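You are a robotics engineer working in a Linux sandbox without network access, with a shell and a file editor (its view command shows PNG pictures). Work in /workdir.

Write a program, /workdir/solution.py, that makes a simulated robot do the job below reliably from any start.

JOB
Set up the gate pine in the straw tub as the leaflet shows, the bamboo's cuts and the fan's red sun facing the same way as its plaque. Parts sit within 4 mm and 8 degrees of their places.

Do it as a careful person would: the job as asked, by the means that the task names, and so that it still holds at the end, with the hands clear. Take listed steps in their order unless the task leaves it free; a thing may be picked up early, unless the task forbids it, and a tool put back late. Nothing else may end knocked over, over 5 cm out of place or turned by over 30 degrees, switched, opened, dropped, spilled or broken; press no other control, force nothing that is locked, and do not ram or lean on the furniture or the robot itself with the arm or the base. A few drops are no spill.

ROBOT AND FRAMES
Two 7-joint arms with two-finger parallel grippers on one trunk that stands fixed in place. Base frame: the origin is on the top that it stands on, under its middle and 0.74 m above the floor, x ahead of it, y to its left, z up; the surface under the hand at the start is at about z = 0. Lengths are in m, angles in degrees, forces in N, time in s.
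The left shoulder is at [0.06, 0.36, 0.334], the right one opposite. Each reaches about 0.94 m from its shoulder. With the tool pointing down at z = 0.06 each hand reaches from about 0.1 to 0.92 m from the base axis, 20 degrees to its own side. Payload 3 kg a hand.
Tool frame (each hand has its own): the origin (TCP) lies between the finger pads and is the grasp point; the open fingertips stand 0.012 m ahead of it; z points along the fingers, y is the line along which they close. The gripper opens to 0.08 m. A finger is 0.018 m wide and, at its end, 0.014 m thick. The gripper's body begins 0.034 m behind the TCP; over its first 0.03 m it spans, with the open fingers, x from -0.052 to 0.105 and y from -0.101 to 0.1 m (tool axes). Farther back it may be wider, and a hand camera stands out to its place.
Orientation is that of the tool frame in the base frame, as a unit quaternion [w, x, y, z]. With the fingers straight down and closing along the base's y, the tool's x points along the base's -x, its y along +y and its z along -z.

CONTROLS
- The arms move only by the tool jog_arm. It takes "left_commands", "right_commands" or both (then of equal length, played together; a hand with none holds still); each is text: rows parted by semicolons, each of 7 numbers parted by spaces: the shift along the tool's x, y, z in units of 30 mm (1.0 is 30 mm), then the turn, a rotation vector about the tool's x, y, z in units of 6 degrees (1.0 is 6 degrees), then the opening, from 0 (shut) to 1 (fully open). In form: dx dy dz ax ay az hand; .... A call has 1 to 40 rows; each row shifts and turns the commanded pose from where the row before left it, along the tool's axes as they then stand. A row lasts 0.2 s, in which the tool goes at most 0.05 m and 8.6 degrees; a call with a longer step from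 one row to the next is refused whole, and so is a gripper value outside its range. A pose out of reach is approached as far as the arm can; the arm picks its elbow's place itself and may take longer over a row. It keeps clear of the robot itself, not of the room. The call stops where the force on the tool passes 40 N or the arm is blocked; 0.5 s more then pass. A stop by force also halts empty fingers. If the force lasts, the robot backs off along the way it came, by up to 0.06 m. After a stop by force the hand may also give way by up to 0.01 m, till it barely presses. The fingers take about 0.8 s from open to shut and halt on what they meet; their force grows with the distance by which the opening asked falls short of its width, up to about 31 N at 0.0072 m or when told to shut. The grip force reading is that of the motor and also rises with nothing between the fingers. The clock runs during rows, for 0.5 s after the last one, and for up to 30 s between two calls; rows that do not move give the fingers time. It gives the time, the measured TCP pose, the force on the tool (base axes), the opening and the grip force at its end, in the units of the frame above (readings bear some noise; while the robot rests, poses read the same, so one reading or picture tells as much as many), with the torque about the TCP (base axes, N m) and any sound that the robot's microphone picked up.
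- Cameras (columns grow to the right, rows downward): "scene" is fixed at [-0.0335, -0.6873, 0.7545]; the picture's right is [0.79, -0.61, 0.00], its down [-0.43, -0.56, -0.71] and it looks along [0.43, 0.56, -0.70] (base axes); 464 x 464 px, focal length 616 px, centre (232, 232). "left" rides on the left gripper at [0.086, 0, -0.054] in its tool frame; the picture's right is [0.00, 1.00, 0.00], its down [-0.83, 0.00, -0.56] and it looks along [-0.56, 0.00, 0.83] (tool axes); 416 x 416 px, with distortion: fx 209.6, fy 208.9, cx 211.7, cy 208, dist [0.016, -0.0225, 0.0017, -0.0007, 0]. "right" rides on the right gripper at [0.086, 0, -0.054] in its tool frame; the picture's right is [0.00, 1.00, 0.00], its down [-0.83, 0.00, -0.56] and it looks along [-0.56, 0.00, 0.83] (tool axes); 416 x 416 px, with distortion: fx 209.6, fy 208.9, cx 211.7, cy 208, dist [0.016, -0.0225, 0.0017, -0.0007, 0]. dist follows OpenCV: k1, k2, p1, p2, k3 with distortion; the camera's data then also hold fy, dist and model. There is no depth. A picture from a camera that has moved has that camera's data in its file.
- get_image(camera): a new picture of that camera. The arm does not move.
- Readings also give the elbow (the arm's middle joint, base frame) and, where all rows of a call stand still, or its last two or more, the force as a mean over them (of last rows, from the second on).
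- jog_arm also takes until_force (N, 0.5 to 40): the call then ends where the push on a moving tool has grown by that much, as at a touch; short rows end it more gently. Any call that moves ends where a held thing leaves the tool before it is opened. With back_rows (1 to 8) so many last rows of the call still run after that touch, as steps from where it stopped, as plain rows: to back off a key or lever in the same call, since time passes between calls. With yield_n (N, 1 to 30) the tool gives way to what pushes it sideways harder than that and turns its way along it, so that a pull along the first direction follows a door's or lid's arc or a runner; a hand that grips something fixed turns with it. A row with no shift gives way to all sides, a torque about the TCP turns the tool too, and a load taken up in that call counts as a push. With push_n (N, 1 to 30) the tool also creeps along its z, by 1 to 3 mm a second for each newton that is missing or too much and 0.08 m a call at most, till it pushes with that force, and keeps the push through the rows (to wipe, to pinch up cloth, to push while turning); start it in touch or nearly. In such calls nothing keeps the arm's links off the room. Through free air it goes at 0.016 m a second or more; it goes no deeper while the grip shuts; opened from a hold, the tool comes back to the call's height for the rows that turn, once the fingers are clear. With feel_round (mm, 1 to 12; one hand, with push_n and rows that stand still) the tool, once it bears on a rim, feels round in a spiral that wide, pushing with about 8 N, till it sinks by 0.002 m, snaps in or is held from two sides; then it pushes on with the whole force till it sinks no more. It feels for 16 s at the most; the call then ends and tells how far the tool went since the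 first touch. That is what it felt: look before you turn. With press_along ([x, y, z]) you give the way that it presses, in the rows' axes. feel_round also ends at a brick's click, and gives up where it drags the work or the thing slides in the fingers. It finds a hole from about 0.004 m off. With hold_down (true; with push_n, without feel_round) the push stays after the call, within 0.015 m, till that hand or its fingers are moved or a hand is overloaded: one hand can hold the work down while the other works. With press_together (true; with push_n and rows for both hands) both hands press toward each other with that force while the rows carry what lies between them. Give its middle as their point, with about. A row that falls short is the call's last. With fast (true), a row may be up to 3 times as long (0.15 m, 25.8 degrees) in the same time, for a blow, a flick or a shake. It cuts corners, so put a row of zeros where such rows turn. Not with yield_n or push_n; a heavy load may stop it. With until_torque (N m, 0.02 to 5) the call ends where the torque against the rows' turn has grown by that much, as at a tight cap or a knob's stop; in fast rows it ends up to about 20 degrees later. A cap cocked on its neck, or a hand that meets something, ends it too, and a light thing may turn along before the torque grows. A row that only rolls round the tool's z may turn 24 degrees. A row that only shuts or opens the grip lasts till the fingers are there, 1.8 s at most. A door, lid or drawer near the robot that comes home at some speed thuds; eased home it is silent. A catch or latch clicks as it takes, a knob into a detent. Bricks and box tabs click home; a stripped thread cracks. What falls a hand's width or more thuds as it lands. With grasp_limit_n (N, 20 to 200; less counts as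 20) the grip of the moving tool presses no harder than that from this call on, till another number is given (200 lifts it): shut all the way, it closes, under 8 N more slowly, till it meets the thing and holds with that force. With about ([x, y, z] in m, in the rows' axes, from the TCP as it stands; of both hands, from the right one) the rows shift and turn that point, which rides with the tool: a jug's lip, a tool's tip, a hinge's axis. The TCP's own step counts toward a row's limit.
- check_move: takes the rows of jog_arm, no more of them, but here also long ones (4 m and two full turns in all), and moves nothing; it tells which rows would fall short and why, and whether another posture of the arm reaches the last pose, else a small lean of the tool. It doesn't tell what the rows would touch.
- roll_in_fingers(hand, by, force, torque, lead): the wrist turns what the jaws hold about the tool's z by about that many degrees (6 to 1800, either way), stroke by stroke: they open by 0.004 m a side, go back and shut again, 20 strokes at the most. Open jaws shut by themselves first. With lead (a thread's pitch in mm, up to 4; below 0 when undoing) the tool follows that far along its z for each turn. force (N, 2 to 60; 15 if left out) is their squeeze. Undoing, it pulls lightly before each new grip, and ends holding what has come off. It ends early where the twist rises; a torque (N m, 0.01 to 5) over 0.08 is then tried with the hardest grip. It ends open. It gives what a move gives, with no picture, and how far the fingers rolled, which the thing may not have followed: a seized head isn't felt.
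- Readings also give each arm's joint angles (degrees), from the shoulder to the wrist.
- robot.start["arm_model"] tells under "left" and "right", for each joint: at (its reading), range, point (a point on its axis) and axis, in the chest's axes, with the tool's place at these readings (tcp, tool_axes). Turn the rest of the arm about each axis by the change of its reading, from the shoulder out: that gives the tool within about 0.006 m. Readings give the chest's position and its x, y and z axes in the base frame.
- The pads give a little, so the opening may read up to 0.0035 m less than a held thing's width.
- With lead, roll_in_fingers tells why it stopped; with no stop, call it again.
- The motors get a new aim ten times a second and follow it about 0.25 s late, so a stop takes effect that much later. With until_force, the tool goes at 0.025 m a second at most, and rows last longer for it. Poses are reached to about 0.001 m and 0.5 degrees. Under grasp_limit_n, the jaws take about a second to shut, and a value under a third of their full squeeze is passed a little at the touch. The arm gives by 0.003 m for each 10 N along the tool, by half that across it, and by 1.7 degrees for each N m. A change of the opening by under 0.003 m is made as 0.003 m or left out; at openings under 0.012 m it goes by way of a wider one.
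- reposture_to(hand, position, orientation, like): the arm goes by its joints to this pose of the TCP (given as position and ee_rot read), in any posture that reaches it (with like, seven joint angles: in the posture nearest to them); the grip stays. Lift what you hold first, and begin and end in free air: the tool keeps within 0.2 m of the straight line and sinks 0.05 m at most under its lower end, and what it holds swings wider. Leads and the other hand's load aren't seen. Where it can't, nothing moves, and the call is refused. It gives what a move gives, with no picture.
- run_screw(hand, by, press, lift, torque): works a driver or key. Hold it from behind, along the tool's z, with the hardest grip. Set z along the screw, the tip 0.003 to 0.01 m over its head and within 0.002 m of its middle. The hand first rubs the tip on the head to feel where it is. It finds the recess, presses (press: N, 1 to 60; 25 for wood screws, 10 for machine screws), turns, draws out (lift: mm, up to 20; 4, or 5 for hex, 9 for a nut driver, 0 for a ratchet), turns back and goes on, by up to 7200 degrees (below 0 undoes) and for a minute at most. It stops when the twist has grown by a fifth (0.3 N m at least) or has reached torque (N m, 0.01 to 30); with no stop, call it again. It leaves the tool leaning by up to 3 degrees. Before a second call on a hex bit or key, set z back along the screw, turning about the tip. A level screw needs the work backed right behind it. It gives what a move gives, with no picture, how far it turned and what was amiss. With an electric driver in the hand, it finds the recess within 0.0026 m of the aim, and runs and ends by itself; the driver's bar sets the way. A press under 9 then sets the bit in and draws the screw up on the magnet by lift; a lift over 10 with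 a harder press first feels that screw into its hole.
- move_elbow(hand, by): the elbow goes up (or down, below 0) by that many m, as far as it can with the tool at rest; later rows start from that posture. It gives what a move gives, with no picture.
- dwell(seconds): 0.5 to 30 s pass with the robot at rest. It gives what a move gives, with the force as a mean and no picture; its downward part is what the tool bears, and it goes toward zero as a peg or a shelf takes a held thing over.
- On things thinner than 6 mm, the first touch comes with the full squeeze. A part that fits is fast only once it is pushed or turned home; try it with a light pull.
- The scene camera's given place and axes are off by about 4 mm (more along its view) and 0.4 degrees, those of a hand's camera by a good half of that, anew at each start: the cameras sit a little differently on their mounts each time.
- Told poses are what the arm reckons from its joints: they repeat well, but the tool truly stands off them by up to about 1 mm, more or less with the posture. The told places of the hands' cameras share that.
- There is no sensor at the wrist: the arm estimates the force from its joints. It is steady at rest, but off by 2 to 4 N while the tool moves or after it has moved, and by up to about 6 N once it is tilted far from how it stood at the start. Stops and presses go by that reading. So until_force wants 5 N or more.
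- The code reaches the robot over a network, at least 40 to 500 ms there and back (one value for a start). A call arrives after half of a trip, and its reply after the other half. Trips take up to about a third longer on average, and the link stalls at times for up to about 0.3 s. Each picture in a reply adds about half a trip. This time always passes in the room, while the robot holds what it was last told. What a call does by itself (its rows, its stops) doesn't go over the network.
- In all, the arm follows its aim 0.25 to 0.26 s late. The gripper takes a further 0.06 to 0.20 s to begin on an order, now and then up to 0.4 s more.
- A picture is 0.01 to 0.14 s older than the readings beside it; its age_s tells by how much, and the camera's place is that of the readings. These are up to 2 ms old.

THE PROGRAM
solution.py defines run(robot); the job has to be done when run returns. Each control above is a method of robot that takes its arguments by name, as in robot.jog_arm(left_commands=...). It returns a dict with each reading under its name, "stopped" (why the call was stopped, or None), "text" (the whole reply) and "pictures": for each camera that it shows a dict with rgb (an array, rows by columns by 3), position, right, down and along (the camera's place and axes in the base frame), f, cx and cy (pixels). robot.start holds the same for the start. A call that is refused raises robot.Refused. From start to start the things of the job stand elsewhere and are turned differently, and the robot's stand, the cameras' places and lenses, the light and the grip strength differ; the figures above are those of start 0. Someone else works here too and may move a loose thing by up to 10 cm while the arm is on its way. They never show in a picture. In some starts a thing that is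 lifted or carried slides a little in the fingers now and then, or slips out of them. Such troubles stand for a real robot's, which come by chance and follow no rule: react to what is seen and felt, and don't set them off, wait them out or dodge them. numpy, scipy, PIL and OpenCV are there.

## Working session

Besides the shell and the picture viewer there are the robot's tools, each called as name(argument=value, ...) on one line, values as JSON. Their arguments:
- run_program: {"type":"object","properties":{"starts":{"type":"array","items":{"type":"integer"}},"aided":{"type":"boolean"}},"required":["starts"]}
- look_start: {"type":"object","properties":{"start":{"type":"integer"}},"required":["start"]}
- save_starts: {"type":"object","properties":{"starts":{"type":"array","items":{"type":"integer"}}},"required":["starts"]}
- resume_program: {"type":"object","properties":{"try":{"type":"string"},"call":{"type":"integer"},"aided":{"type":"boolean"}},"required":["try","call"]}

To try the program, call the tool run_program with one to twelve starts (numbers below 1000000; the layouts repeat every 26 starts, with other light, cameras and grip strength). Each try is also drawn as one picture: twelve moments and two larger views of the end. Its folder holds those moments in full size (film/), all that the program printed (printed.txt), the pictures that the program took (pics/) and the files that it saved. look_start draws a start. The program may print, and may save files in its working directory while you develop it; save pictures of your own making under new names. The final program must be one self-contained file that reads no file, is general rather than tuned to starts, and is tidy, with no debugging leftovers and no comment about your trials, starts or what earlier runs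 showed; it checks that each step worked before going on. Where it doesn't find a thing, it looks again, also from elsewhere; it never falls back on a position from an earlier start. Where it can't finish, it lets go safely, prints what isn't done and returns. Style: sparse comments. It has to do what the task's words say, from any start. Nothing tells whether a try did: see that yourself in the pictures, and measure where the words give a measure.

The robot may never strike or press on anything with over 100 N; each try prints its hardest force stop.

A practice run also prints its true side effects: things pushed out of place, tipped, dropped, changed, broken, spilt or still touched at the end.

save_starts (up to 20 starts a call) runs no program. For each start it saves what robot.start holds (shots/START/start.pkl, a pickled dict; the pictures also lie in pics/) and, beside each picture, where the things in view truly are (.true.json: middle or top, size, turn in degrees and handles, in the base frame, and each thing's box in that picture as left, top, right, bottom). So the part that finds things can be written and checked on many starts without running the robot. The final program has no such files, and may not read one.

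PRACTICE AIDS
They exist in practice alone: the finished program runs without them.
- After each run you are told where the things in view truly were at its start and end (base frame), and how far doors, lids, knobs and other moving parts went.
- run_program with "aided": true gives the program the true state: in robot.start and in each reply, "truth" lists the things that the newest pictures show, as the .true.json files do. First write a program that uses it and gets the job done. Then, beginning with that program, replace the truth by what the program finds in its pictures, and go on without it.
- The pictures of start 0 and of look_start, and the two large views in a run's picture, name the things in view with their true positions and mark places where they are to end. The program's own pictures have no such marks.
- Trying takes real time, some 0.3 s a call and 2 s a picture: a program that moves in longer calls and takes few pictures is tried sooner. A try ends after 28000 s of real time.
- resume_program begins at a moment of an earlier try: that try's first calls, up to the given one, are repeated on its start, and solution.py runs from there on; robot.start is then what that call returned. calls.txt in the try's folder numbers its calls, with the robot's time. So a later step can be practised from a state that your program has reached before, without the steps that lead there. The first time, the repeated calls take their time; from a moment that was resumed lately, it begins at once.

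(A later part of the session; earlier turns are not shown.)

```bash
cd /workdir && cat src/f_grasp.py
```

```text
# ---------------------------------------------------------------- planning grips

APPROACH, RETREAT, HOVER = 0.065, 0.035, 0.015
GAPE, LOOSE = 0.014, 0.008
HANDOVER_PRICE, SNUG_PRICE, DROP_PRICE, DEAR = 3.0, 2.0, 60.0, 14.0
SNUG, SHOVE = 0.45, 0.035
RING_TILT = 20 * DEG

# Tool poses in the part's frame, by style and by turn about the part's axis.
Grips = namedtuple("Grips", "poses width cost")
Way = namedtuple("Way", "arm grip width start track price")
Relay = namedtuple("Relay", "posture way price")


def price_of(plan):
    return plan.price if plan else np.inf


def reaching(point, lean, roll, short, tilt=0):
    """The tool pose that stops short of the point, leaning from straight above towards +x."""
    return back(pose(point, rot(1, (lean + 180) * DEG) @ rot(2, roll * DEG) @ rot(1, tilt * DEG)), short)


def grip_styles(part):
    """Rows of: pose, width between the fingers, cost for each turn."""
    def style(point, lean, roll, short, width, cost=0.0, tilt=0):
        return reaching(point, lean, roll, short, tilt), width, cost + 0 * TURN_ANGLES

    kind = part.kind
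    if kind == "ring":
        for lean, roll, tilt in product((0, 90), (90, -90), (-20, 0, 20)):
            yield style(RING_RADIUS * X, lean, roll, 0.004 if lean else 0.0075, 2 * ROPE_RADIUS, abs(tilt) / 20, tilt)
    elif kind in POLES:
        whole = POLES[kind]
        heights = np.r_[whole - 0.031, np.arange(whole - CUT_HEIGHT, 0.02, -0.022)]
        for height, lean, roll in product(heights, (25, 38, 50, 64, 77, 90, 110), (0, 180)):
            reach = whole - CUT_HEIGHT / 2 * (1 + abs(np.cos(TURN_ANGLES))) - height
            cost = np.where(reach > 0.002, 0.4 * (reach < 0.008), np.inf)
            yield style(height * Z, lean, roll, 0.004 * (lean > 60), 2 * POLE_RADIUS, cost)
    else:
        for height, lean, roll in product(np.arange(part.stem - 0.01, 0.009, -0.012), range(60, 136, 15), (0, 180)):
            yield style(height * Z, lean, roll, 0.003, 2 * STEM_RADIUS, 0.2)
            if height < 0.03 or height > part.stem - 0.02 or kind == "fan":
                yield style(height * Z, lean, roll, 0.0075, 2 * STEM_RADIUS, 1.0)
    if kind == "fan":
        flat = np.where(abs(np.sin(TURN_ANGLES)) < 0.01, 0, np.inf)
        for lean, roll, short in product(range(0, 91, 15), (0, 180), (0.003, 0.014)):
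            yield style((FAN_LENGTH - 0.016) * Z, lean, roll, short, BLADE, flat if lean > 40 or short < 0.01 else np.inf)
    if kind in SPRIGS:
        stem, whole, radius = SPRIGS[kind]
        middle, half = (stem + whole) / 2 * Z, (whole - stem) / 2
        for lean, roll in product((15, 30, 42, 54, 66, 78, 90, 110), (0, 180)):
            yield style(middle, lean, roll, 0.002, 2 * radius, 0.6)
        for skew, roll, tilt in product((-58, -44, -28, 28, 44, 58), (0, 180), (0, 13, 26)):
            extra = max(half - radius, 0) * abs(np.sin(skew * DEG))
            yield style(middle, 90, roll + skew, 0.002, 2 * (radius + extra), 1.5 + (extra / 0.0023) ** 2, tilt)


def all_grips(part):
    poses, width, cost = map(np.array, zip(*grip_styles(part)))
    poses, width = TURNS @ poses[:, None], np.repeat(width[:, None], len(TURNS), 1)
    cost[hand_gap(poses, width + LOOSE, part.shape) < 0.0025] = np.inf
    keep = np.isfinite(cost).any(1)
    return Grips(poses[keep], width[keep], cost[keep])


def pinch(room):
    """The price of having little room."""
    return np.where(room > 0.002, 5 * np.maximum(1 - room / 0.014, 0) ** 2, np.inf)


def crowding(grips, grip, width):
    """The price of having one hand at each of the grips while the other has the given one."""
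    live = np.isfinite(grips.cost)
    poses, widths = grips.poses[live], grips.width[live] + GAPE
    room = np.min([hand_gap(back(poses, by), widths, moved(back(grip, own), hand_solids(width + GAPE)))
                   for by, own in ((0, 0), (0.025, 0), (0, 0.025))], axis=0)
    apart = angle_between(poses[:, :3, 2], grip[:3, 2])
    price = np.full(live.shape, np.inf)
    price[live] = pinch(room) + np.maximum(110 * DEG - apart, 0)
    return price


def any_turn(price, part):
    return np.broadcast_to(price.min(1, keepdims=True), price.shape) if part.round else price


def cheapest(price, count):
    """Indices of some cheap grips that are not much alike."""
    price = price.copy()
    for _ in range(count):
        style, turn = np.unravel_index(price.argmin(), price.shape)
        if np.isinf(price[style, turn]):
            break
        yield style, turn
        price[style, np.cos(TURN_ANGLES - TURN_ANGLES[turn])[:price.shape[1]] > 0.8] += 2
        price[style, turn] = np.inf
        price[max(style - 4, 0):style + 5] += 0.4


class Options:
    """One track of straight tool moves for each grip; tracks are priced roughly and checked on demand."""

    def __init__(self, arm, grips, tracks, gapes, solids, body, leeway):
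        self.arm, self.grips, self.gapes, self.solids = arm, grips, gapes, solids
        self.tracks = tracks.reshape(len(tracks), -1, 4, 4)
        self.ways = {}
        live = np.flatnonzero(np.isfinite(grips.cost))
        room = np.full(len(live), 0.05)
        for step in np.argsort(self.tracks[:, 0, 2, 3]):
            tools, widths = self.tracks[step, live], grips.width.flat[live] + gapes[step]
            ends = 0.01 * leeway ** 2 if step in (0, len(tracks) - 1) else 0
            room = np.minimum(room, hand_gap(tools, widths, solids[1:] + arm.base) - ends)
            good = (room > 0.002) & (hand_gap(tools, widths, solids[:1]) > 0.0002)
            live, room = live[good], room[good]
        self.cost = np.full(grips.cost.size, np.inf)
        berth = hand_gap(self.tracks[[0, len(tracks) // 2]][:, live], grips.width.flat[live], body).min(0)
        self.cost[live] = grips.cost.flat[live] + pinch(room) + 90 * np.maximum(0.04 - berth, 0)
        q, index = arm.postures(self.tracks[len(tracks) // 2, live], 20 * DEG)
        price = np.full(grips.cost.size, np.inf)
        np.minimum.at(price, live[index], self.posture_cost(q, arm.link_room(q, solids)))
        self.price = (price + self.cost).reshape(grips.cost.shape)

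    def posture_cost(self, q, room):
        return self.arm.price(q) + np.where(room > 0.012, 100 * np.maximum(0.035 - room, 0), np.inf)

    def way(self, index):
        """The checked way for a grip, or None; its price is put right."""
        k = np.ravel_multi_index(index, self.price.shape)
        if k not in self.ways:
            arm, track, width = self.arm, self.tracks[:, k], self.grips.width[index]
            hand = hand_balls(width + GAPE)
            q = now = arm.postures(track[:1])[0]
            price = np.zeros(len(q))
            for step in range(len(track)):
                if not len(q):
                    break
                path, good = arm.follow(now, between(track[max(step - 1, 0)], track[step], 0.025, 8 * DEG))
                now = path[-1]
                room = np.minimum(arm.link_room(now, self.solids), arm.own_room(now, hand))
                price = np.maximum(price, self.posture_cost(now, room))
                q, now, price = (v[good & np.isfinite(price)] for v in (q, now, price))
            self.price[index] = total = price.min(initial=np.inf) + self.cost[k]
            self.ways[k] = Way(arm, self.grips.poses[index], width, q[price.argmin()], track, total) if len(q) else None
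        return self.ways[k]

    def best(self, extra=0.0):
        """Index of the cheapest grip that holds up, or None."""
        for _ in range(200):
            total = self.price + extra
            index = np.unravel_index(total.argmin(), total.shape)
            if np.isinf(total[index]):
                break
            known = np.ravel_multi_index(index, total.shape) in self.ways
            if self.way(index) and known:
                return index
        return None

    def best_way(self):
        index = self.best()
        return None if index is None else self.way(index)


def cheapest_way(options):
    return min((some.best_way() for some in options), key=price_of)


class Planner(Watcher):
    leeway = 1.0  # scales the straight ways in and out
    passes = 0  # handovers of the part in work

    def options(self, arm, part, grips, tracks, gapes):
        solids = self.obstacles(arm, [part, *self.riders(part)], REST)
        return Options(arm, grips, np.array(tracks), gapes, solids, self.body, self.leeway)

    def pick_options(self, arm, part, grips):
        tools, k = part.pose @ grips.poses, self.leeway
        upright = part.pose[2, 2] > 0.9 and part.kind != "ring"
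        rise = part.pose[:3, 2] * 0.06 if upright else k * 0.07 * Z
        level = abs(tools[..., 2, 2:3]) < 0.7
        first = shifted(back(tools, np.where(level[..., 0], RETREAT + k * 0.01, k * APPROACH)), level * k * 0.03 * Z)
        tracks = first, back(tools, k * RETREAT), back(tools, k * 0.015), tools, shifted(tools, rise / 2), shifted(tools, rise)
        return self.options(arm, part, grips, tracks, [GAPE] * 4 + [0] * 2)

    def seat(self, part):
        return self.tub.pose @ pose(HOLES[part.hole] - part.depth * Z)

    def place_options(self, arm, part, grips):
        """The ring goes down over the poles and ends tipped, since one finger is under it."""
        solids, seat, k = self.obstacles(arm, [part], REST), self.seat(part), self.leeway
        seated = level = seat @ grips.poses
        if part.kind == "ring":
            tips = to_matrix(RING_TILT * np.cross(unit(place(grips.poses) * [1, 1, 0]), Z))
            seated = seat @ pose(RING_RADIUS * np.sin(RING_TILT) * Z, tips) @ grips.poses
            above = shifted(level, axes(seat) @ [0, 0.006, max(POLES.values()) - HOLE_DEPTH + HOVER])
            aside = shifted(above, k * 0.025 * Z)
        else:
            above = shifted(level, (HOLE_DEPTH + HOVER) * Z)
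            aside = shifted(above, axes(seat) @ (k ** 2 * 0.022 * unit(HOLES[part.hole] * [1, 1, 0]) + k * 0.025 * Z))
        live, drop = np.isfinite(grips.cost), np.zeros(grips.cost.shape)
        heights = np.arange(0, 0.021 if k == 1 else 0.026, 0.005)
        room = np.array([hand_gap(shifted(seated[live], h * Z), grips.width[live] + LOOSE, solids) for h in heights])
        drop[live] = heights[(DROP_PRICE * heights[:, None] + pinch(room)).argmin(0)]
        tools = shifted(seated, drop[..., None] * Z)
        turn = to_vector(axes(tools) @ flip(axes(above)))
        down = [pose(place(above) + t * (place(tools) - place(above)), to_matrix(t * turn) @ axes(above)) for t in (0, 0.33, 0.66)]
        out = -tools[..., :3, 2]
        out = np.where(place(grips.poses)[..., 2:] > part.stem, unit(out + 1.5 * Z), out)
        away = [shifted(tools, out * by) for by in (0, 0.015, max(k * RETREAT, 0.025))]
        tracks = aside, *down, *away, shifted(away[-1], k ** 2 * 0.025 * Z)
        return self.options(arm, part, grips._replace(cost=grips.cost + DROP_PRICE * drop), tracks, [0] * 4 + [LOOSE] * 4)

    def worth(self, part, grips, places, arm, relays):
        """For each grip of the arm, the price of placing the part from it with so many handovers at most."""
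        for _ in range(4):
            for index in list(cheapest(places[arm].price, 5)):
                places[arm].way(index)
        price = places[arm].price
        if relays:
            onward = self.worth(part, grips, places, self.other(arm), relays - 1)
            for index in cheapest(onward[:, :1] if part.round else onward, 6):
                relay = crowding(grips, grips.poses[index], grips.width[index]) + onward[index]
                price = np.minimum(price, relay + HANDOVER_PRICE + grips.cost)
        return any_turn(price, part)

    def plan_pick(self, part):
        """The pick that leads to the part's place most easily, with the price of it all."""
        grips = all_grips(part)
        picks = {arm: self.pick_options(arm, part, grips) for arm in self.arms}
        places = {arm: self.place_options(arm, part, grips) for arm in self.arms}
        best = None
        for relays, arm in itertools.product(range(3), self.arms):
            if price_of(best) < 2 + HANDOVER_PRICE * relays:
                break
            worth = self.worth(part, grips, places, arm, relays)
            for _ in range(40):
                index = picks[arm].best(worth)
                if index is None or relays:
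                    break
                before = worth[index]
                places[arm].way((index[0], places[arm].price[index[0]].argmin()) if part.round else index)
                worth = any_turn(places[arm].price, part).copy()
                if worth[index] <= before:
                    break
            if index is not None and picks[arm].price[index] + worth[index] < price_of(best):
                best = picks[arm].way(index)._replace(price=picks[arm].price[index] + worth[index])
        return best

    def snugly(self, plan, subject, dear):
        """Makes the plan, with less leeway if that is what it takes."""
        self.leeway = 1.0
        roomy = plan(subject)
        if price_of(roomy) > dear:
            self.leeway = SNUG
            snug = plan(subject)
            if price_of(snug) + SNUG_PRICE < price_of(roomy):
                return snug
        self.leeway = 1.0
        return roomy

    def plan_fetch(self, part):
        return self.snugly(self.plan_pick, part, DEAR)

    def hardship(self, part):
        """The prices of the easiest pick of the part and of the easiest way into its place, added."""
        grips, total = all_grips(part), 0
        for options in (self.pick_options, self.place_options):
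            if np.isfinite(total):
                total += price_of(cheapest_way(options(arm, part, grips) for arm in self.arms))
        return total

    def plan_place(self, arm, angles=np.arange(0, 360, 5) * DEG):
        poses = spin(angles if arm.held.round else [0]) @ arm.grip[None, None]
        grips = Grips(poses, np.full(poses.shape[:2], arm.span), np.zeros(poses.shape[:2]))
        return self.place_options(arm, arm.held, grips).best_way()

    def plan_onward(self, arm):
        """The way of the held part into its place, or a handover if that is better."""
        way = self.plan_place(arm)
        return min(way, self.plan_handover(arm), key=price_of) if price_of(way) > 6 and self.passes < 7 else way

    def plan_put_down(self, arm, n=3000):
        """A way to lay the held part on a free spot of the table."""
        part, (yaw, tilt, roll) = arm.held, RNG.uniform(-np.pi, np.pi, (3, n))
        R = rot(2, yaw) @ rot(0, (part.kind != "ring") * np.pi / 2 + tilt / 7) @ rot(2, roll)
        poses, balls = pose(RNG.uniform((0.2, -0.5, 0), (0.55, 0.5, 0), (n, 3)), R) @ pose(-part.token), balls_of(part.shape)
        heights = apply(poses, balls[:, :3])[..., 2] - balls[:, 3]
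        poses = shifted(poses, (0.002 - heights.min(-1, keepdims=True)) * Z)
        cost = np.where(gap(poses, balls, self.obstacles(arm, [part], REST)[1:]) > 0.04, 40 * np.ptp(heights, axis=-1), np.inf)
        tools = poses[None] @ arm.grip
        tracks = shifted(tools, 0.06 * Z), tools, back(tools, 0.02), shifted(back(tools, RETREAT), 0.03 * Z)
        grips = Grips(np.broadcast_to(arm.grip, tools.shape), np.full((1, n), arm.span), cost[None])
        return self.options(arm, part, grips, tracks, [0] + [GAPE] * 3).best_way()

    def plan_nudge(self, ring, short):
        """A way to push the ring towards its place with the tips of the shut fingers, stopping short by so much."""
        off, outward = (place(ring.pose) - place(self.seat(ring))) * [1, 1, 0], TURNS[:, :3, 0]
        push = outward @ off
        touches = np.array([pose(0.0035 * rot(1, (lean - 90) * DEG) @ Z) @ reaching(RING_RADIUS * X, lean, roll, ROPE_RADIUS + 0.0125)
                            for lean, roll in product((48, 58, 68, 77), (0, 180))])
        tools = pose(place(self.seat(ring)) + off + 0.001 * Z) @ TURNS @ touches[:, None]
        cost = np.where(push > 0.5 * length(off), 1500 * length(off - push[:, None] * outward), np.inf) + np.zeros((len(tools), 1))
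        near = shifted(tools, (short + 0.005) * outward)
        far = shifted(back(near, RETREAT), 0.02 * Z)
        tracks = far, near, shifted(tools, (short - push)[:, None] * outward), near, far
        return self.plan_push(ring, tracks, cost)

    def plan_shove(self, thing, push, n=1500):
        """A way to push the thing by so much over the table, with the tips of the shut fingers."""
        balls, riders = balls_of(thing.solids()), self.riders(thing)
        free = gap(pose(np.linspace(0, 1, 6)[:, None] * push), balls, self.surroundings([thing, *riders])[1:] + self.body)
        if free.min() < min(free[0], 0.004) - 0.001:
            return None
        glance, yaw, lean, roll = RNG.uniform([-15, 0, 0, 0], [15, 360, 75, 360], (n, 4)).T * DEG
        target = RNG.choice(balls, n)
        tips = target[:, :3] - (target[:, 3:] + 0.018) * (rot(2, glance * thing.loose) @ unit(push))
        tips[:, 2] = np.maximum(tips[:, 2], 0.003 + 0.016 * np.sin(lean))
        tools, shut = back(pose(tips, rot(2, yaw) @ rot(1, np.pi - lean) @ rot(2, roll)), 0.012), np.zeros(n)
        touch, above = (hand_gap(back(tools, by), shut, thing.solids()) for by in (0, 0.02))
        spared = np.minimum(gap(tools, BODY_BALLS, thing.solids()), hand_gap(tools, shut, [s for t in riders for s in t.solids()]))
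        good = (touch > 0.003) & (touch < 0.011) & (above > 0.003) & (spared > 0.012)
        lever = target[:, :3] - apply(thing.pose, thing.token[None])
        cost = np.where(good, 2 * abs(glance) + 100 * abs(np.cross(unit(push), lever)[:, 2]) + 30 * length(lever), np.inf)
        far, end = back(tools, APPROACH), shifted(tools, push + touch[:, None] * unit(push))
        tracks = np.array([far, tools, end, shifted(tools, push), shifted(far, push)])
        return self.plan_push(thing, tracks[:, None], cost[None] - cost.min() if good.any() else cost[None])

    def plan_room(self, part, things):
        """Of these things, the one to push so that the part is easier to handle, and the way; or None twice."""
        self.leeway, best = SNUG, (np.inf, None, None)
        now = self.hardship(part)
        for thing, yaw, far in itertools.product(things, range(0, 360, 20), (SHOVE, 2 * SHOVE, 3.5 * SHOVE)):
            push, stood = far * rot(2, yaw * DEG) @ X, thing.pose
            way = self.plan_shove(thing, push) if thing.loose or far == SHOVE else None
            if way:
                self.shift(thing, shifted(stood, push))
                then = self.hardship(part)
                self.shift(thing, stood)
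                price = then + way.price / 3 + 15 * far + 4 * (thing is not part)
                if then < now - 1 and price < best[0]:
                    best = price, thing, way
        return best[1:]

    def plan_push(self, thing, tracks, cost):
        grips = Grips(tracks[1], np.zeros(cost.shape), cost)
        return cheapest_way(self.options(arm, thing, grips, tracks, [0] * 5) for arm in self.arms)

    def plan_handover(self, giver):
        """The giver's posture and the taker's way for passing the part on towards its place."""
        part, taker = giver.held, self.other(giver)
        grips = all_grips(part)
        places = {arm: self.place_options(arm, part, grips) for arm in self.arms}
        crowded = crowding(grips, giver.grip, giver.span) + HANDOVER_PRICE + 1.5 * self.passes
        for relays in range(3):
            price = crowded + self.worth(part, grips, places, taker, relays)
            candidates = list(cheapest(price, 8))
            for index in candidates if not relays else ():
                last = (index[0], places[taker].price[index[0]].argmin()) if part.round else index
                price[index] = crowded[index] + price_of(places[taker].way(last))
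            for index in sorted(candidates, key=price.__getitem__):
                found = np.isfinite(price[index]) and self.meeting(giver, taker, grips.poses[index])
                if found:
                    return Relay(found[0], Way(taker, grips.poses[index], grips.width[index], found[1], None, 0), price[index])
        return None

    def meeting(self, giver, taker, taking):
        """Postures of both arms, in free air, from which the taker can close in on its grip."""
        grip = giver.grip
        across = unit(grip[:3, 2] - taking[:3, 2])
        level = unit(np.cross(across, np.eye(3)[np.argmin(abs(across))]))
        x, z, swing, yaw = product((0.36, 0.48), (0.4, 0.48), range(0, 360, 20), (-30, 0, 30)).T
        R = rot(2, (yaw + 90 * giver.side - 90) * DEG) @ rot(1, swing * DEG) \
            @ np.array([np.cross(across, level), across, level])
        where = pose(np.c_[x, 0 * x, z], R) @ pose(-(place(grip) + place(taking)) / 2)
        hand, best = hand_balls(0.05), []
        for arm, tools in ((giver, where @ grip), (taker, back(where @ taking, APPROACH))):
            solids = self.surroundings([giver.held]) + self.other(arm).base
            q, index = arm.postures(tools, 20 * DEG)
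            price = arm.price(q)
            price[(gap(tools, hand, solids)[index] < 0.04) | (arm.link_room(q, solids) < 0.04)] = np.inf
            least, posture = np.full(len(tools), np.inf), np.zeros((len(tools), 7))
            order = np.argsort(-price)
            least[index[order]], posture[index[order]] = price[order], q[order]
            best.append((least, posture))
        total = best[0][0] + best[1][0]
        for k in np.argsort(total)[:12]:
            if np.isinf(total[k]):
                break
            give, take = best[0][1][k], best[1][1][k]
            path, near = taker.follow(take, between(back(where[k] @ taking, APPROACH), where[k] @ taking, 0.025, 1))
            away = giver.follow(give, between(where[k] @ grip, back(where[k] @ grip, APPROACH), 0.025, 1))[1]
            apart = min(taker.link_room(path, giver.solids(give)).min(), giver.link_room(give, taker.solids(path[-1])))
            if near and away and min(apart, giver.own_room(give, hand), taker.own_room(take, hand)) > 0.025:
                return give, take
        return None
```

```bash
cd /workdir && cat src/g_job.py; cat tools/dev.py
```

```text
# ---------------------------------------------------------------- the job

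class Job(Planner):
    short, pushed, shoved = 0.0023, 0 * Z, ()

    def take(self, part, way, track):
        """Closes in along the track and grips."""
        arm = way.arm
        self.glide(arm, track, step=0.005, until_force=12)
        self.set_fingers(arm, 0)
        narrowest = min(way.width, 2 * SPRIGS[part.kind][2]) if part.kind in SPRIGS else way.width
        if not max(0.88 * narrowest - 0.005, EMPTY + PADS) < arm.width + PADS < 1.12 * way.width + 0.005:
            arm.failed.append(arm.q)
            self.set_fingers(arm, way.width + GAPE)
            self.jog(arm, track[-2::-1])
            raise Trouble(f"the {part.kind} was not between the fingers")
        arm.held, arm.grip, arm.span = part, inverse(part.pose) @ arm.tool, arm.width + PADS

    def release(self, arm, gape, track):
        """Opens the fingers and leaves along the track, taken from where the hand stands."""
        arm.held = None
        self.set_fingers(arm, arm.span + gape)
        self.glide(arm, arm.tool @ inverse(track[0]) @ track[1:], step=0.005)

    def fetch(self, part):
        way = self.plan_fetch(part)
        if price_of(way) + self.passes > DEAR and self.make_room(part):
            return
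        if way is None:
            raise Trouble(f"no grip for the {part.kind}")
        arm, self.passes = way.arm, min(self.passes, 2)
        self.rest(self.other(arm))
        self.set_fingers(arm, way.width + GAPE)
        self.approach(way, part)
        self.take(part, way, way.track[:4])
        self.glide(arm, way.track[4:], step=0.008)

    def make_room(self, part):
        """Pushes the part if it lies, or the tub or a stand (once each), out of a tight spot; whether that was done."""
        lying, balls = part.kind == "ring" or part.pose[2, 2] < 0.9, balls_of(part.solids() + self.tub.solids())
        near = [t for t in map(self.the, ("tub", "sprig stand", "pole stand")) if gap(np.eye(4), balls, t.solids()) < 0.045]
        movable = [part] * (lying and self.shoved.count(part) < 4) + [t for t in near if t not in self.shoved]
        thing, way = self.plan_room(part, movable)
        if way:
            self.push(way, thing, 0.003)
            self.shoved = [*self.shoved, thing]
            self.shift(thing, shifted(thing.pose, place(way.track[3]) - place(way.track[1])))
        return way is not None

    def push(self, way, witness, step):
        self.rest(self.other(way.arm))
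        self.set_fingers(way.arm, 0)
        self.approach(way, witness)
        self.glide(way.arm, way.track[:2], step=0.005, until_force=10)
        self.jog(way.arm, way.track[2:3], step=step, until_force=10)
        self.glide(way.arm, way.arm.tool @ inverse(way.track[2]) @ way.track[3:], step=0.005)

    def approach(self, way, part):
        self.travel(way.arm, way.start)
        with way.arm.trying(way.start):
            self.confirm(way.arm, part)

    def hand_over(self, giver, posture, way):
        """Passes the part on, unless it turns out to sit otherwise in the hand than was planned for."""
        part, taker = giver.held, way.arm
        self.travel(giver, posture)
        if self.gauge(giver) > 0.006:
            return
        track = back(part.pose @ way.grip, np.array([APPROACH, 0.02, 0]))
        self.set_fingers(taker, way.width + GAPE)
        start = self.nearest_posture(taker, track[:1], margin=0.012, like=way.start)[0]
        if start is None:
            taker.failed.append(way.start)
            raise Trouble(f"the {taker.name} arm does not reach the {part.kind}")
        self.travel(taker, start)
        if self.slippage(giver) > 0.004:
            return
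        self.take(part, way, track)
        self.passes += 1
        self.release(giver, GAPE, back(giver.tool, np.array([0, APPROACH])))

    def lower(self, arm, hover, goal):
        """Takes the held part down, feeling for the hole if it meets the rim; whether it got there."""
        part = arm.held
        self.jog(arm, [hover, shifted(goal, -0.002 * Z)], step=0.005, until_force=8)
        if part.depth and arm.tool[2, 3] > goal[2, 3] + 0.012:
            self.play(arm, np.zeros((2, 6)), push_n=6, feel_round=4, press_along=(-arm.tool[2, :3]).tolist())
            self.jog(arm, [shifted(arm.tool, (goal - arm.tool)[2, 3] * Z)], step=0.005, until_force=8)
        if arm.tool[2, 3] > goal[2, 3] + 0.012:
            return False
        expected = part.pose
        if self.slippage(arm) > 0.015:
            with suppress(Blocked):
                self.gauge(arm)
        return departure(part, part.pose, expected) < 0.015

    def insert(self, way):
        """Brings the held part over its place, gauges it there and lowers it; lets go only if it is in."""
        arm, part = way.arm, way.arm.held
        self.travel(arm, way.start)
        arm.reserved = [s for q in arm.follow(arm.q, along_track(way.track))[0][1::3] for s in arm.solids(q)]
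        change = self.gauge(arm)
        way = self.plan_place(arm, heading(inverse(self.tub.pose) @ part.pose) + np.array([0, -4, 4]) * DEG)
        if way is None or not self.within_a_jog(arm, way.track):
            if change < 0.004:
                raise Trouble(f"the {arm.name} arm has no way down with the {part.kind}")
            return
        self.glide(arm, way.track[1:2], step=0.005, until_force=10)
        self.confirm(self.other(arm), self.tub)
        if not self.lower(arm, way.track[1], way.track[4]):
            self.glide(arm, way.track[1::-1], step=0.008)
            raise Trouble(f"the {part.kind} did not go in")
        part.pose = self.seat(part)
        self.release(arm, LOOSE, way.track[4:])

    def within_a_jog(self, arm, track):
        """Whether the track starts near the hand, and the arm can follow it from its posture and clear of all else."""
        off = inverse(arm.tool) @ track[0]
        if length(place(off)) > 0.012 or length(to_vector(axes(off))) > 7 * DEG:
            return False
        path, keeps_up = arm.follow(arm.q, along_track([arm.tool, *track], 0.01), slack=0.5 * DEG)
        return keeps_up and arm.link_room(path, self.obstacles(arm)).min() > 0.005

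    def put_down(self, arm):
        way = self.plan_put_down(arm)
        if way:
            self.travel(arm, way.start)
        goal = way.track[1] if way else shifted(arm.tool, -arm.tool[2, 3] * Z)
        self.jog(arm, [shifted(goal, -0.004 * Z)], step=0.005, until_force=7)
        self.release(arm, GAPE, way.track[1:] if way else back(arm.tool, np.array([0, RETREAT])))

    def carry_on(self, arm):
        """One step with the held part: into its place, into the other hand, or back onto the table."""
        other = self.other(arm)
        self.rest(other)
        self.snap(other)
        self.search([self.tub])
        plan = self.snugly(self.plan_onward, arm, 9)
        if isinstance(plan, Relay):
            with arm.trying(plan.posture):
                self.hand_over(arm, plan.posture, plan.way)
        elif plan:
            with arm.trying(plan.start):
                self.insert(plan)
        else:
            self.put_down(arm)

    def nudge(self, ring):
        """Pushes the ring towards its place, allowing for how far the last push went."""
        self.short = np.clip(self.short + 0.7 * (place(ring.pose) - place(self.seat(ring))) @ self.pushed, -0.001, 0.005)
        self.pushed = 0 * Z
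        way = self.plan_nudge(ring, self.short)
        if way is None:
            raise Trouble("no way to push the ring")
        self.push(way, self.tub, 0.001)
        self.pushed = unit(place(way.track[2]) - place(way.track[1]))

    def misfit(self, part):
        """How far the part is off its place, as a share of what will do. A part in its hole has next to no play."""
        T = inverse(self.seat(part)) @ part.pose
        aside, high = (0.004, 0.007) if part.kind == "ring" else (0.009, 0.022)
        mouth = apply(T, part.depth * Z[None])[0]
        return max(length(mouth[:2]) / aside, abs(T[2, 3]) / high, angle_between(T[:3, 2], Z) / (11 * DEG),
                   0 if part.round else abs(heading(T)) / (8 * DEG))

    def install(self, part, enough):
        """Works on the part until it is seen in its place; whether it is."""
        troubles, misfit, self.passes = [], np.inf, 0
        for _ in range(36):
            try:
                if self.holder(part):
                    self.carry_on(self.holder(part))
                    continue
                self.locate(part)
                misfit = self.misfit(part)
                if misfit < enough:
                    break
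                enough = min(enough + 0.04 * (misfit < 1), 0.85)
                if part.kind == "ring" and misfit < 3 and part.pose[2, 2] > 0.98:
                    self.nudge(part)
                else:
                    self.fetch(part)
                misfit = np.inf
            except Trouble as trouble:
                print(trouble)
                troubles.append(str(trouble))
                if troubles.count(str(trouble)) > 6 or part.pose is None or self.tub.pose is None:
                    break
            finally:
                for arm in self.arms:
                    arm.reserved = []
        return misfit < 1 and not part.lost and not self.holder(part)

    def easiest(self, *plans):
        """Of several sequences of two parts with their holes, the one that leaves the hands most room."""
        prices = []
        for (first, first.hole), (second, second.hole) in plans:
            if first.lost or second.lost:
                return plans[0]
            price, stood = price_of(self.plan_fetch(first)), first.pose
            first.pose = self.seat(first)
            prices.append(min(price, 30) + min(price_of(self.plan_fetch(second)), 30))
            first.pose = stood
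        return plans[int(np.argmin(prices))]

    def steps(self):
        """The parts with their holes, in the order of the leaflet."""
        def own(*kinds):
            return [(self.the(kind), kind) for kind in kinds]

        yield from own("tall pole")
        yield from self.easiest(own("medium pole", "short pole"), own("short pole", "medium pole"))
        yield from own("ring")
        pines, holes = [t for t in self.things if t.kind == "pine"], ("left pine", "right pine")
        yield from self.easiest(list(zip(pines, holes)), list(zip(pines, holes[::-1])))
        yield from own("fan", "cabbage", "berry")

    def work(self):
        """Gives the holes whose parts have been seen in place."""
        done = []
        try:
            self.survey()
            for part, part.hole in self.steps():
                if not self.install(part, 0.42 if part.kind == "ring" else 0.55):
                    return done
                done.append(part.hole)
            return [t.hole for t in self.things if t.loose and self.install(t, 0.8)]
        except Trouble as trouble:
            print(trouble)
            return done

    def withdraw(self):
        for arm in sorted(self.arms, key=lambda arm: arm.held is not None) * 2:
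            with suppress(Trouble):
                if arm.held:
                    self.put_down(arm)
                self.rest(arm)


def run(robot):
    job = Job(robot)
    done = job.work()
    job.withdraw()
    left = [hole for hole in HOLES if hole not in done]
    print("Not done: " + ", ".join(left) if left else "The gate pine is set up.")


# ================================================================ dev only
import pickle, time
LOG=[]; _print=print
class Spy:
    def __init__(s,r): s.r=r; s.start=r.start; s.Refused=r.Refused; s.f=open('spy.txt','w'); s.n=0; s.now=None; s.truth=merge_truth([],r.start.get('truth')); s.t=0
    def __getattr__(s,name):
        def call(**k):
            short={a:(v if not isinstance(v,str) or len(v)<60 else '%d rows'%(v.count(';')+1)) for a,v in k.items() if a not in('position','orientation')}
            if 'like' in short: short['like']=np.round(short['like']).astype(int).tolist()
            try: r=getattr(s.r,name)(**k)
            except s.Refused as e: s.f.write(f'- {name} {short} REFUSED {e}\n'); raise
            s.n+=1; h=k.get('hand') or ('left' if 'left_commands' in k else 'right')
            if name=='get_image':
                s.pic=r['pictures'][k['camera']]; s.now=r.get('truth'); more='shot %d'%len(LOG)
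                for t in s.now or []:
                    o=[x for x in s.truth if x['name']==t['name']]
                    if o and t['name'] in NAMES and NAMES[t['name']]!=STATE['part'] and min(length(np.array(x['centre'])-t['centre']) for x in o)>.004 and (t['name']!='pine sprig' or len(o)>1):
                        s.f.write(f"## MOVED {t['name']} {o[0]['centre']} {o[0]['yaw']} -> {t['centre']} {t['yaw']} {t['tilt']}\n")
                s.truth=merge_truth(s.truth,s.now)
            else:
                s.t=r['time_s']; more=f"t={r['time_s']} p={r[h+'_position']} q={np.round(r[h+'_joint angles']).astype(int).tolist()} w={r[h+'_gripper_width']} F={r[h+'_force']} {r.get('sound') or ''} {(r['stopped'] or '')[:110]}"
                more+=' '.join(str(v)[:120] for a,v in r.items() if 'out of reach' in a or 'sound' in a or 'heard' in a)
            s.f.write(f'{s.n} {name} {short} {more}\n'+('## FEEL '+str(r['stopped'])[28:90]+'\n' if 'feel_round' in k else '')); s.f.flush(); return r
        return call
SPY=[]; STATE={'part':None,'tag':[]}
def log(*a): SPY[0].f.write('## '+' '.join(map(str,a))+'\n'); SPY[0].f.flush()
def print(*a): _print(*[str(x)[:100] for x in a]); log('PRINT',*a)
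def err(t,truth=None):
    e=err_vs(t,truth or SPY[0].now or []) if t.pose is not None else None
    return '?' if e is None else f"e{e[0].round(1).tolist()} t{e[1]:.1f} y{e[2]:.1f}"+(' !!!' if length(e[0])>5 or abs(e[1])>4 or abs(e[2])>4 and t.pose[2,2]>.9 else '')
def wrap_method(name,after=None,before=None):
    f=getattr(Job,name)
    def g(self,*a,**k):
        if before: before(self,*a,**k)
        STATE['tag'].append(name); t=time.process_time()
        try: r=f(self,*a,**k)
        finally: STATE['tag'].pop()
        STATE['cpu']=time.process_time()-t
        if after: after(self,r,*a,**k)
        return r
    setattr(Job,name,g)
def _pre_snap(c,arm): STATE['things']=[(t.kind,t.pose,t.lost,[a.name for a in c.arms if a.held is t],t.hole) for t in c.things]
def _snap(c,shot,arm):
    shot.k=len(LOG); pic=dict(SPY[0].pic); pic['rgb']=cv2.imencode('.png',pic['rgb'])[1]
    LOG.append(dict(tag='/'.join(STATE['tag']),part=STATE['part'],arm=arm.name,pic=pic,truth=list(SPY[0].truth),now=SPY[0].now,tool={a.name:a.tool for a in c.arms},q={a.name:a.q for a in c.arms},width={a.name:a.width for a in c.arms},eye={a.name:a.eye for a in c.arms},things=STATE['things']))
    for t in shot.news: log('NEWS',t.kind,err(t))
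wrap_method('snap',_snap,_pre_snap)
_adjust=adjust
def adjust(*a,**k):
    STATE['doubt']=r=_adjust(*a,**k); return r
def _fit(c,r,part,shots):
    d=np.sqrt(np.diag(STATE['doubt'][0]))
    log('fit',part.kind,[s.k for s in shots],'ok' if r else 'NO','q',[round(float(quality(part,[s])),2) for s in shots],'sd',(d[:3]*1000).round(2).tolist(),round(d[5]/DEG,1),err(part),'tub',err(c.tub) if len(STATE['doubt'])>1 else '')
wrap_method('fit',_fit)
wrap_method('find',lambda c,r,t,shots: log('find',t.kind,'LOST' if t.lost else 'q%.2f'%quality(t,shots),place(t.pose).round(3) if t.kind=='corner' and not t.lost else err(t,SPY[0].truth)))
wrap_method('sort_poles',lambda c,r,shots: log('poles',[err(c.the(k),SPY[0].truth) for k in POLES]))
wrap_method('calibrate',lambda c,r: log('calibrated',err(c.tub),[(place(a.eye)*1000).round(1).tolist() for a in c.arms]))
def _way(w): return w and f"{w.arm.name} price {w.price:.1f} at {np.round(place(w.grip)*1000).tolist()} lean {np.arccos(np.clip(-w.grip[2,2],-1,1))/DEG:.0f} w{w.width*1000:.0f}"
wrap_method('plan_pick',lambda c,r,p: log('plan_pick',p.kind,p.hole,_way(r),'cpu %.0f'%STATE['cpu']))
wrap_method('plan_place',lambda c,r,a,*t: log('plan_place',_way(r),'again' if t else ''))
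wrap_method('plan_handover',lambda c,r,a: log('plan_handover',r and (_way(r.way),round(r.price,1)),'cpu %.0f'%STATE['cpu']))
wrap_method('plan_nudge',lambda c,r,p,sh: log('plan_nudge','short %.1f'%(sh*1000),r and (r.arm.name,round(r.price,1)),((place(p.pose)-place(c.seat(p)))*1000).round(1)))
wrap_method('plan_room',lambda c,r,p,t: log('SHOVE',r[0] and (r[0].kind,r[1].arm.name,round(r[1].price,1),place(r[1].track[1]).round(3),(place(r[1].track[3])-place(r[1].track[1])).round(3))))
wrap_method('snugly',lambda c,r,f,p,d: c.leeway<1 and log('SNUG',getattr(p,'kind',None) or p.name,round(r.price,1)))
wrap_method('gauge',lambda c,r,a: log('gauge %.1f'%(r*1000)))
wrap_method('slippage',lambda c,r,a: log('slippage %.1f'%(r*1000),err(a.held)))
wrap_method('misfit',lambda c,r,p: r<5 and log('misfit',p.kind,'%.2f'%r,(place(inverse(c.seat(p))@p.pose)*1000).round(1),round(heading(inverse(c.seat(p))@p.pose)/DEG,1)))
def _install(c,p,*a): STATE['part']=p.kind; log('=====',p.kind,p.hole,'t=%.0f'%SPY[0].t)
wrap_method('install',None,_install)
wrap_method('within_a_jog',lambda c,r,a,t: r or log('NOJOG'))
for _n in('locate','confirm','insert','hand_over','nudge','put_down','fetch','overview','survey','carry_on'): wrap_method(_n,None,(lambda n:lambda c,*a:n in('insert','hand_over','nudge','put_down','overview') and log(n))(_n))
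_run=run
def run(robot):
    SPY[:]=[Spy(robot)]; t=time.time()
    try: _run(SPY[0])
    finally:
        log('END real %.0f cpu %.0f pics %d'%(time.time()-t,time.process_time(),len(LOG))); pickle.dump(dict(log=LOG,start=robot.start),open('data.pkl','wb'))
```

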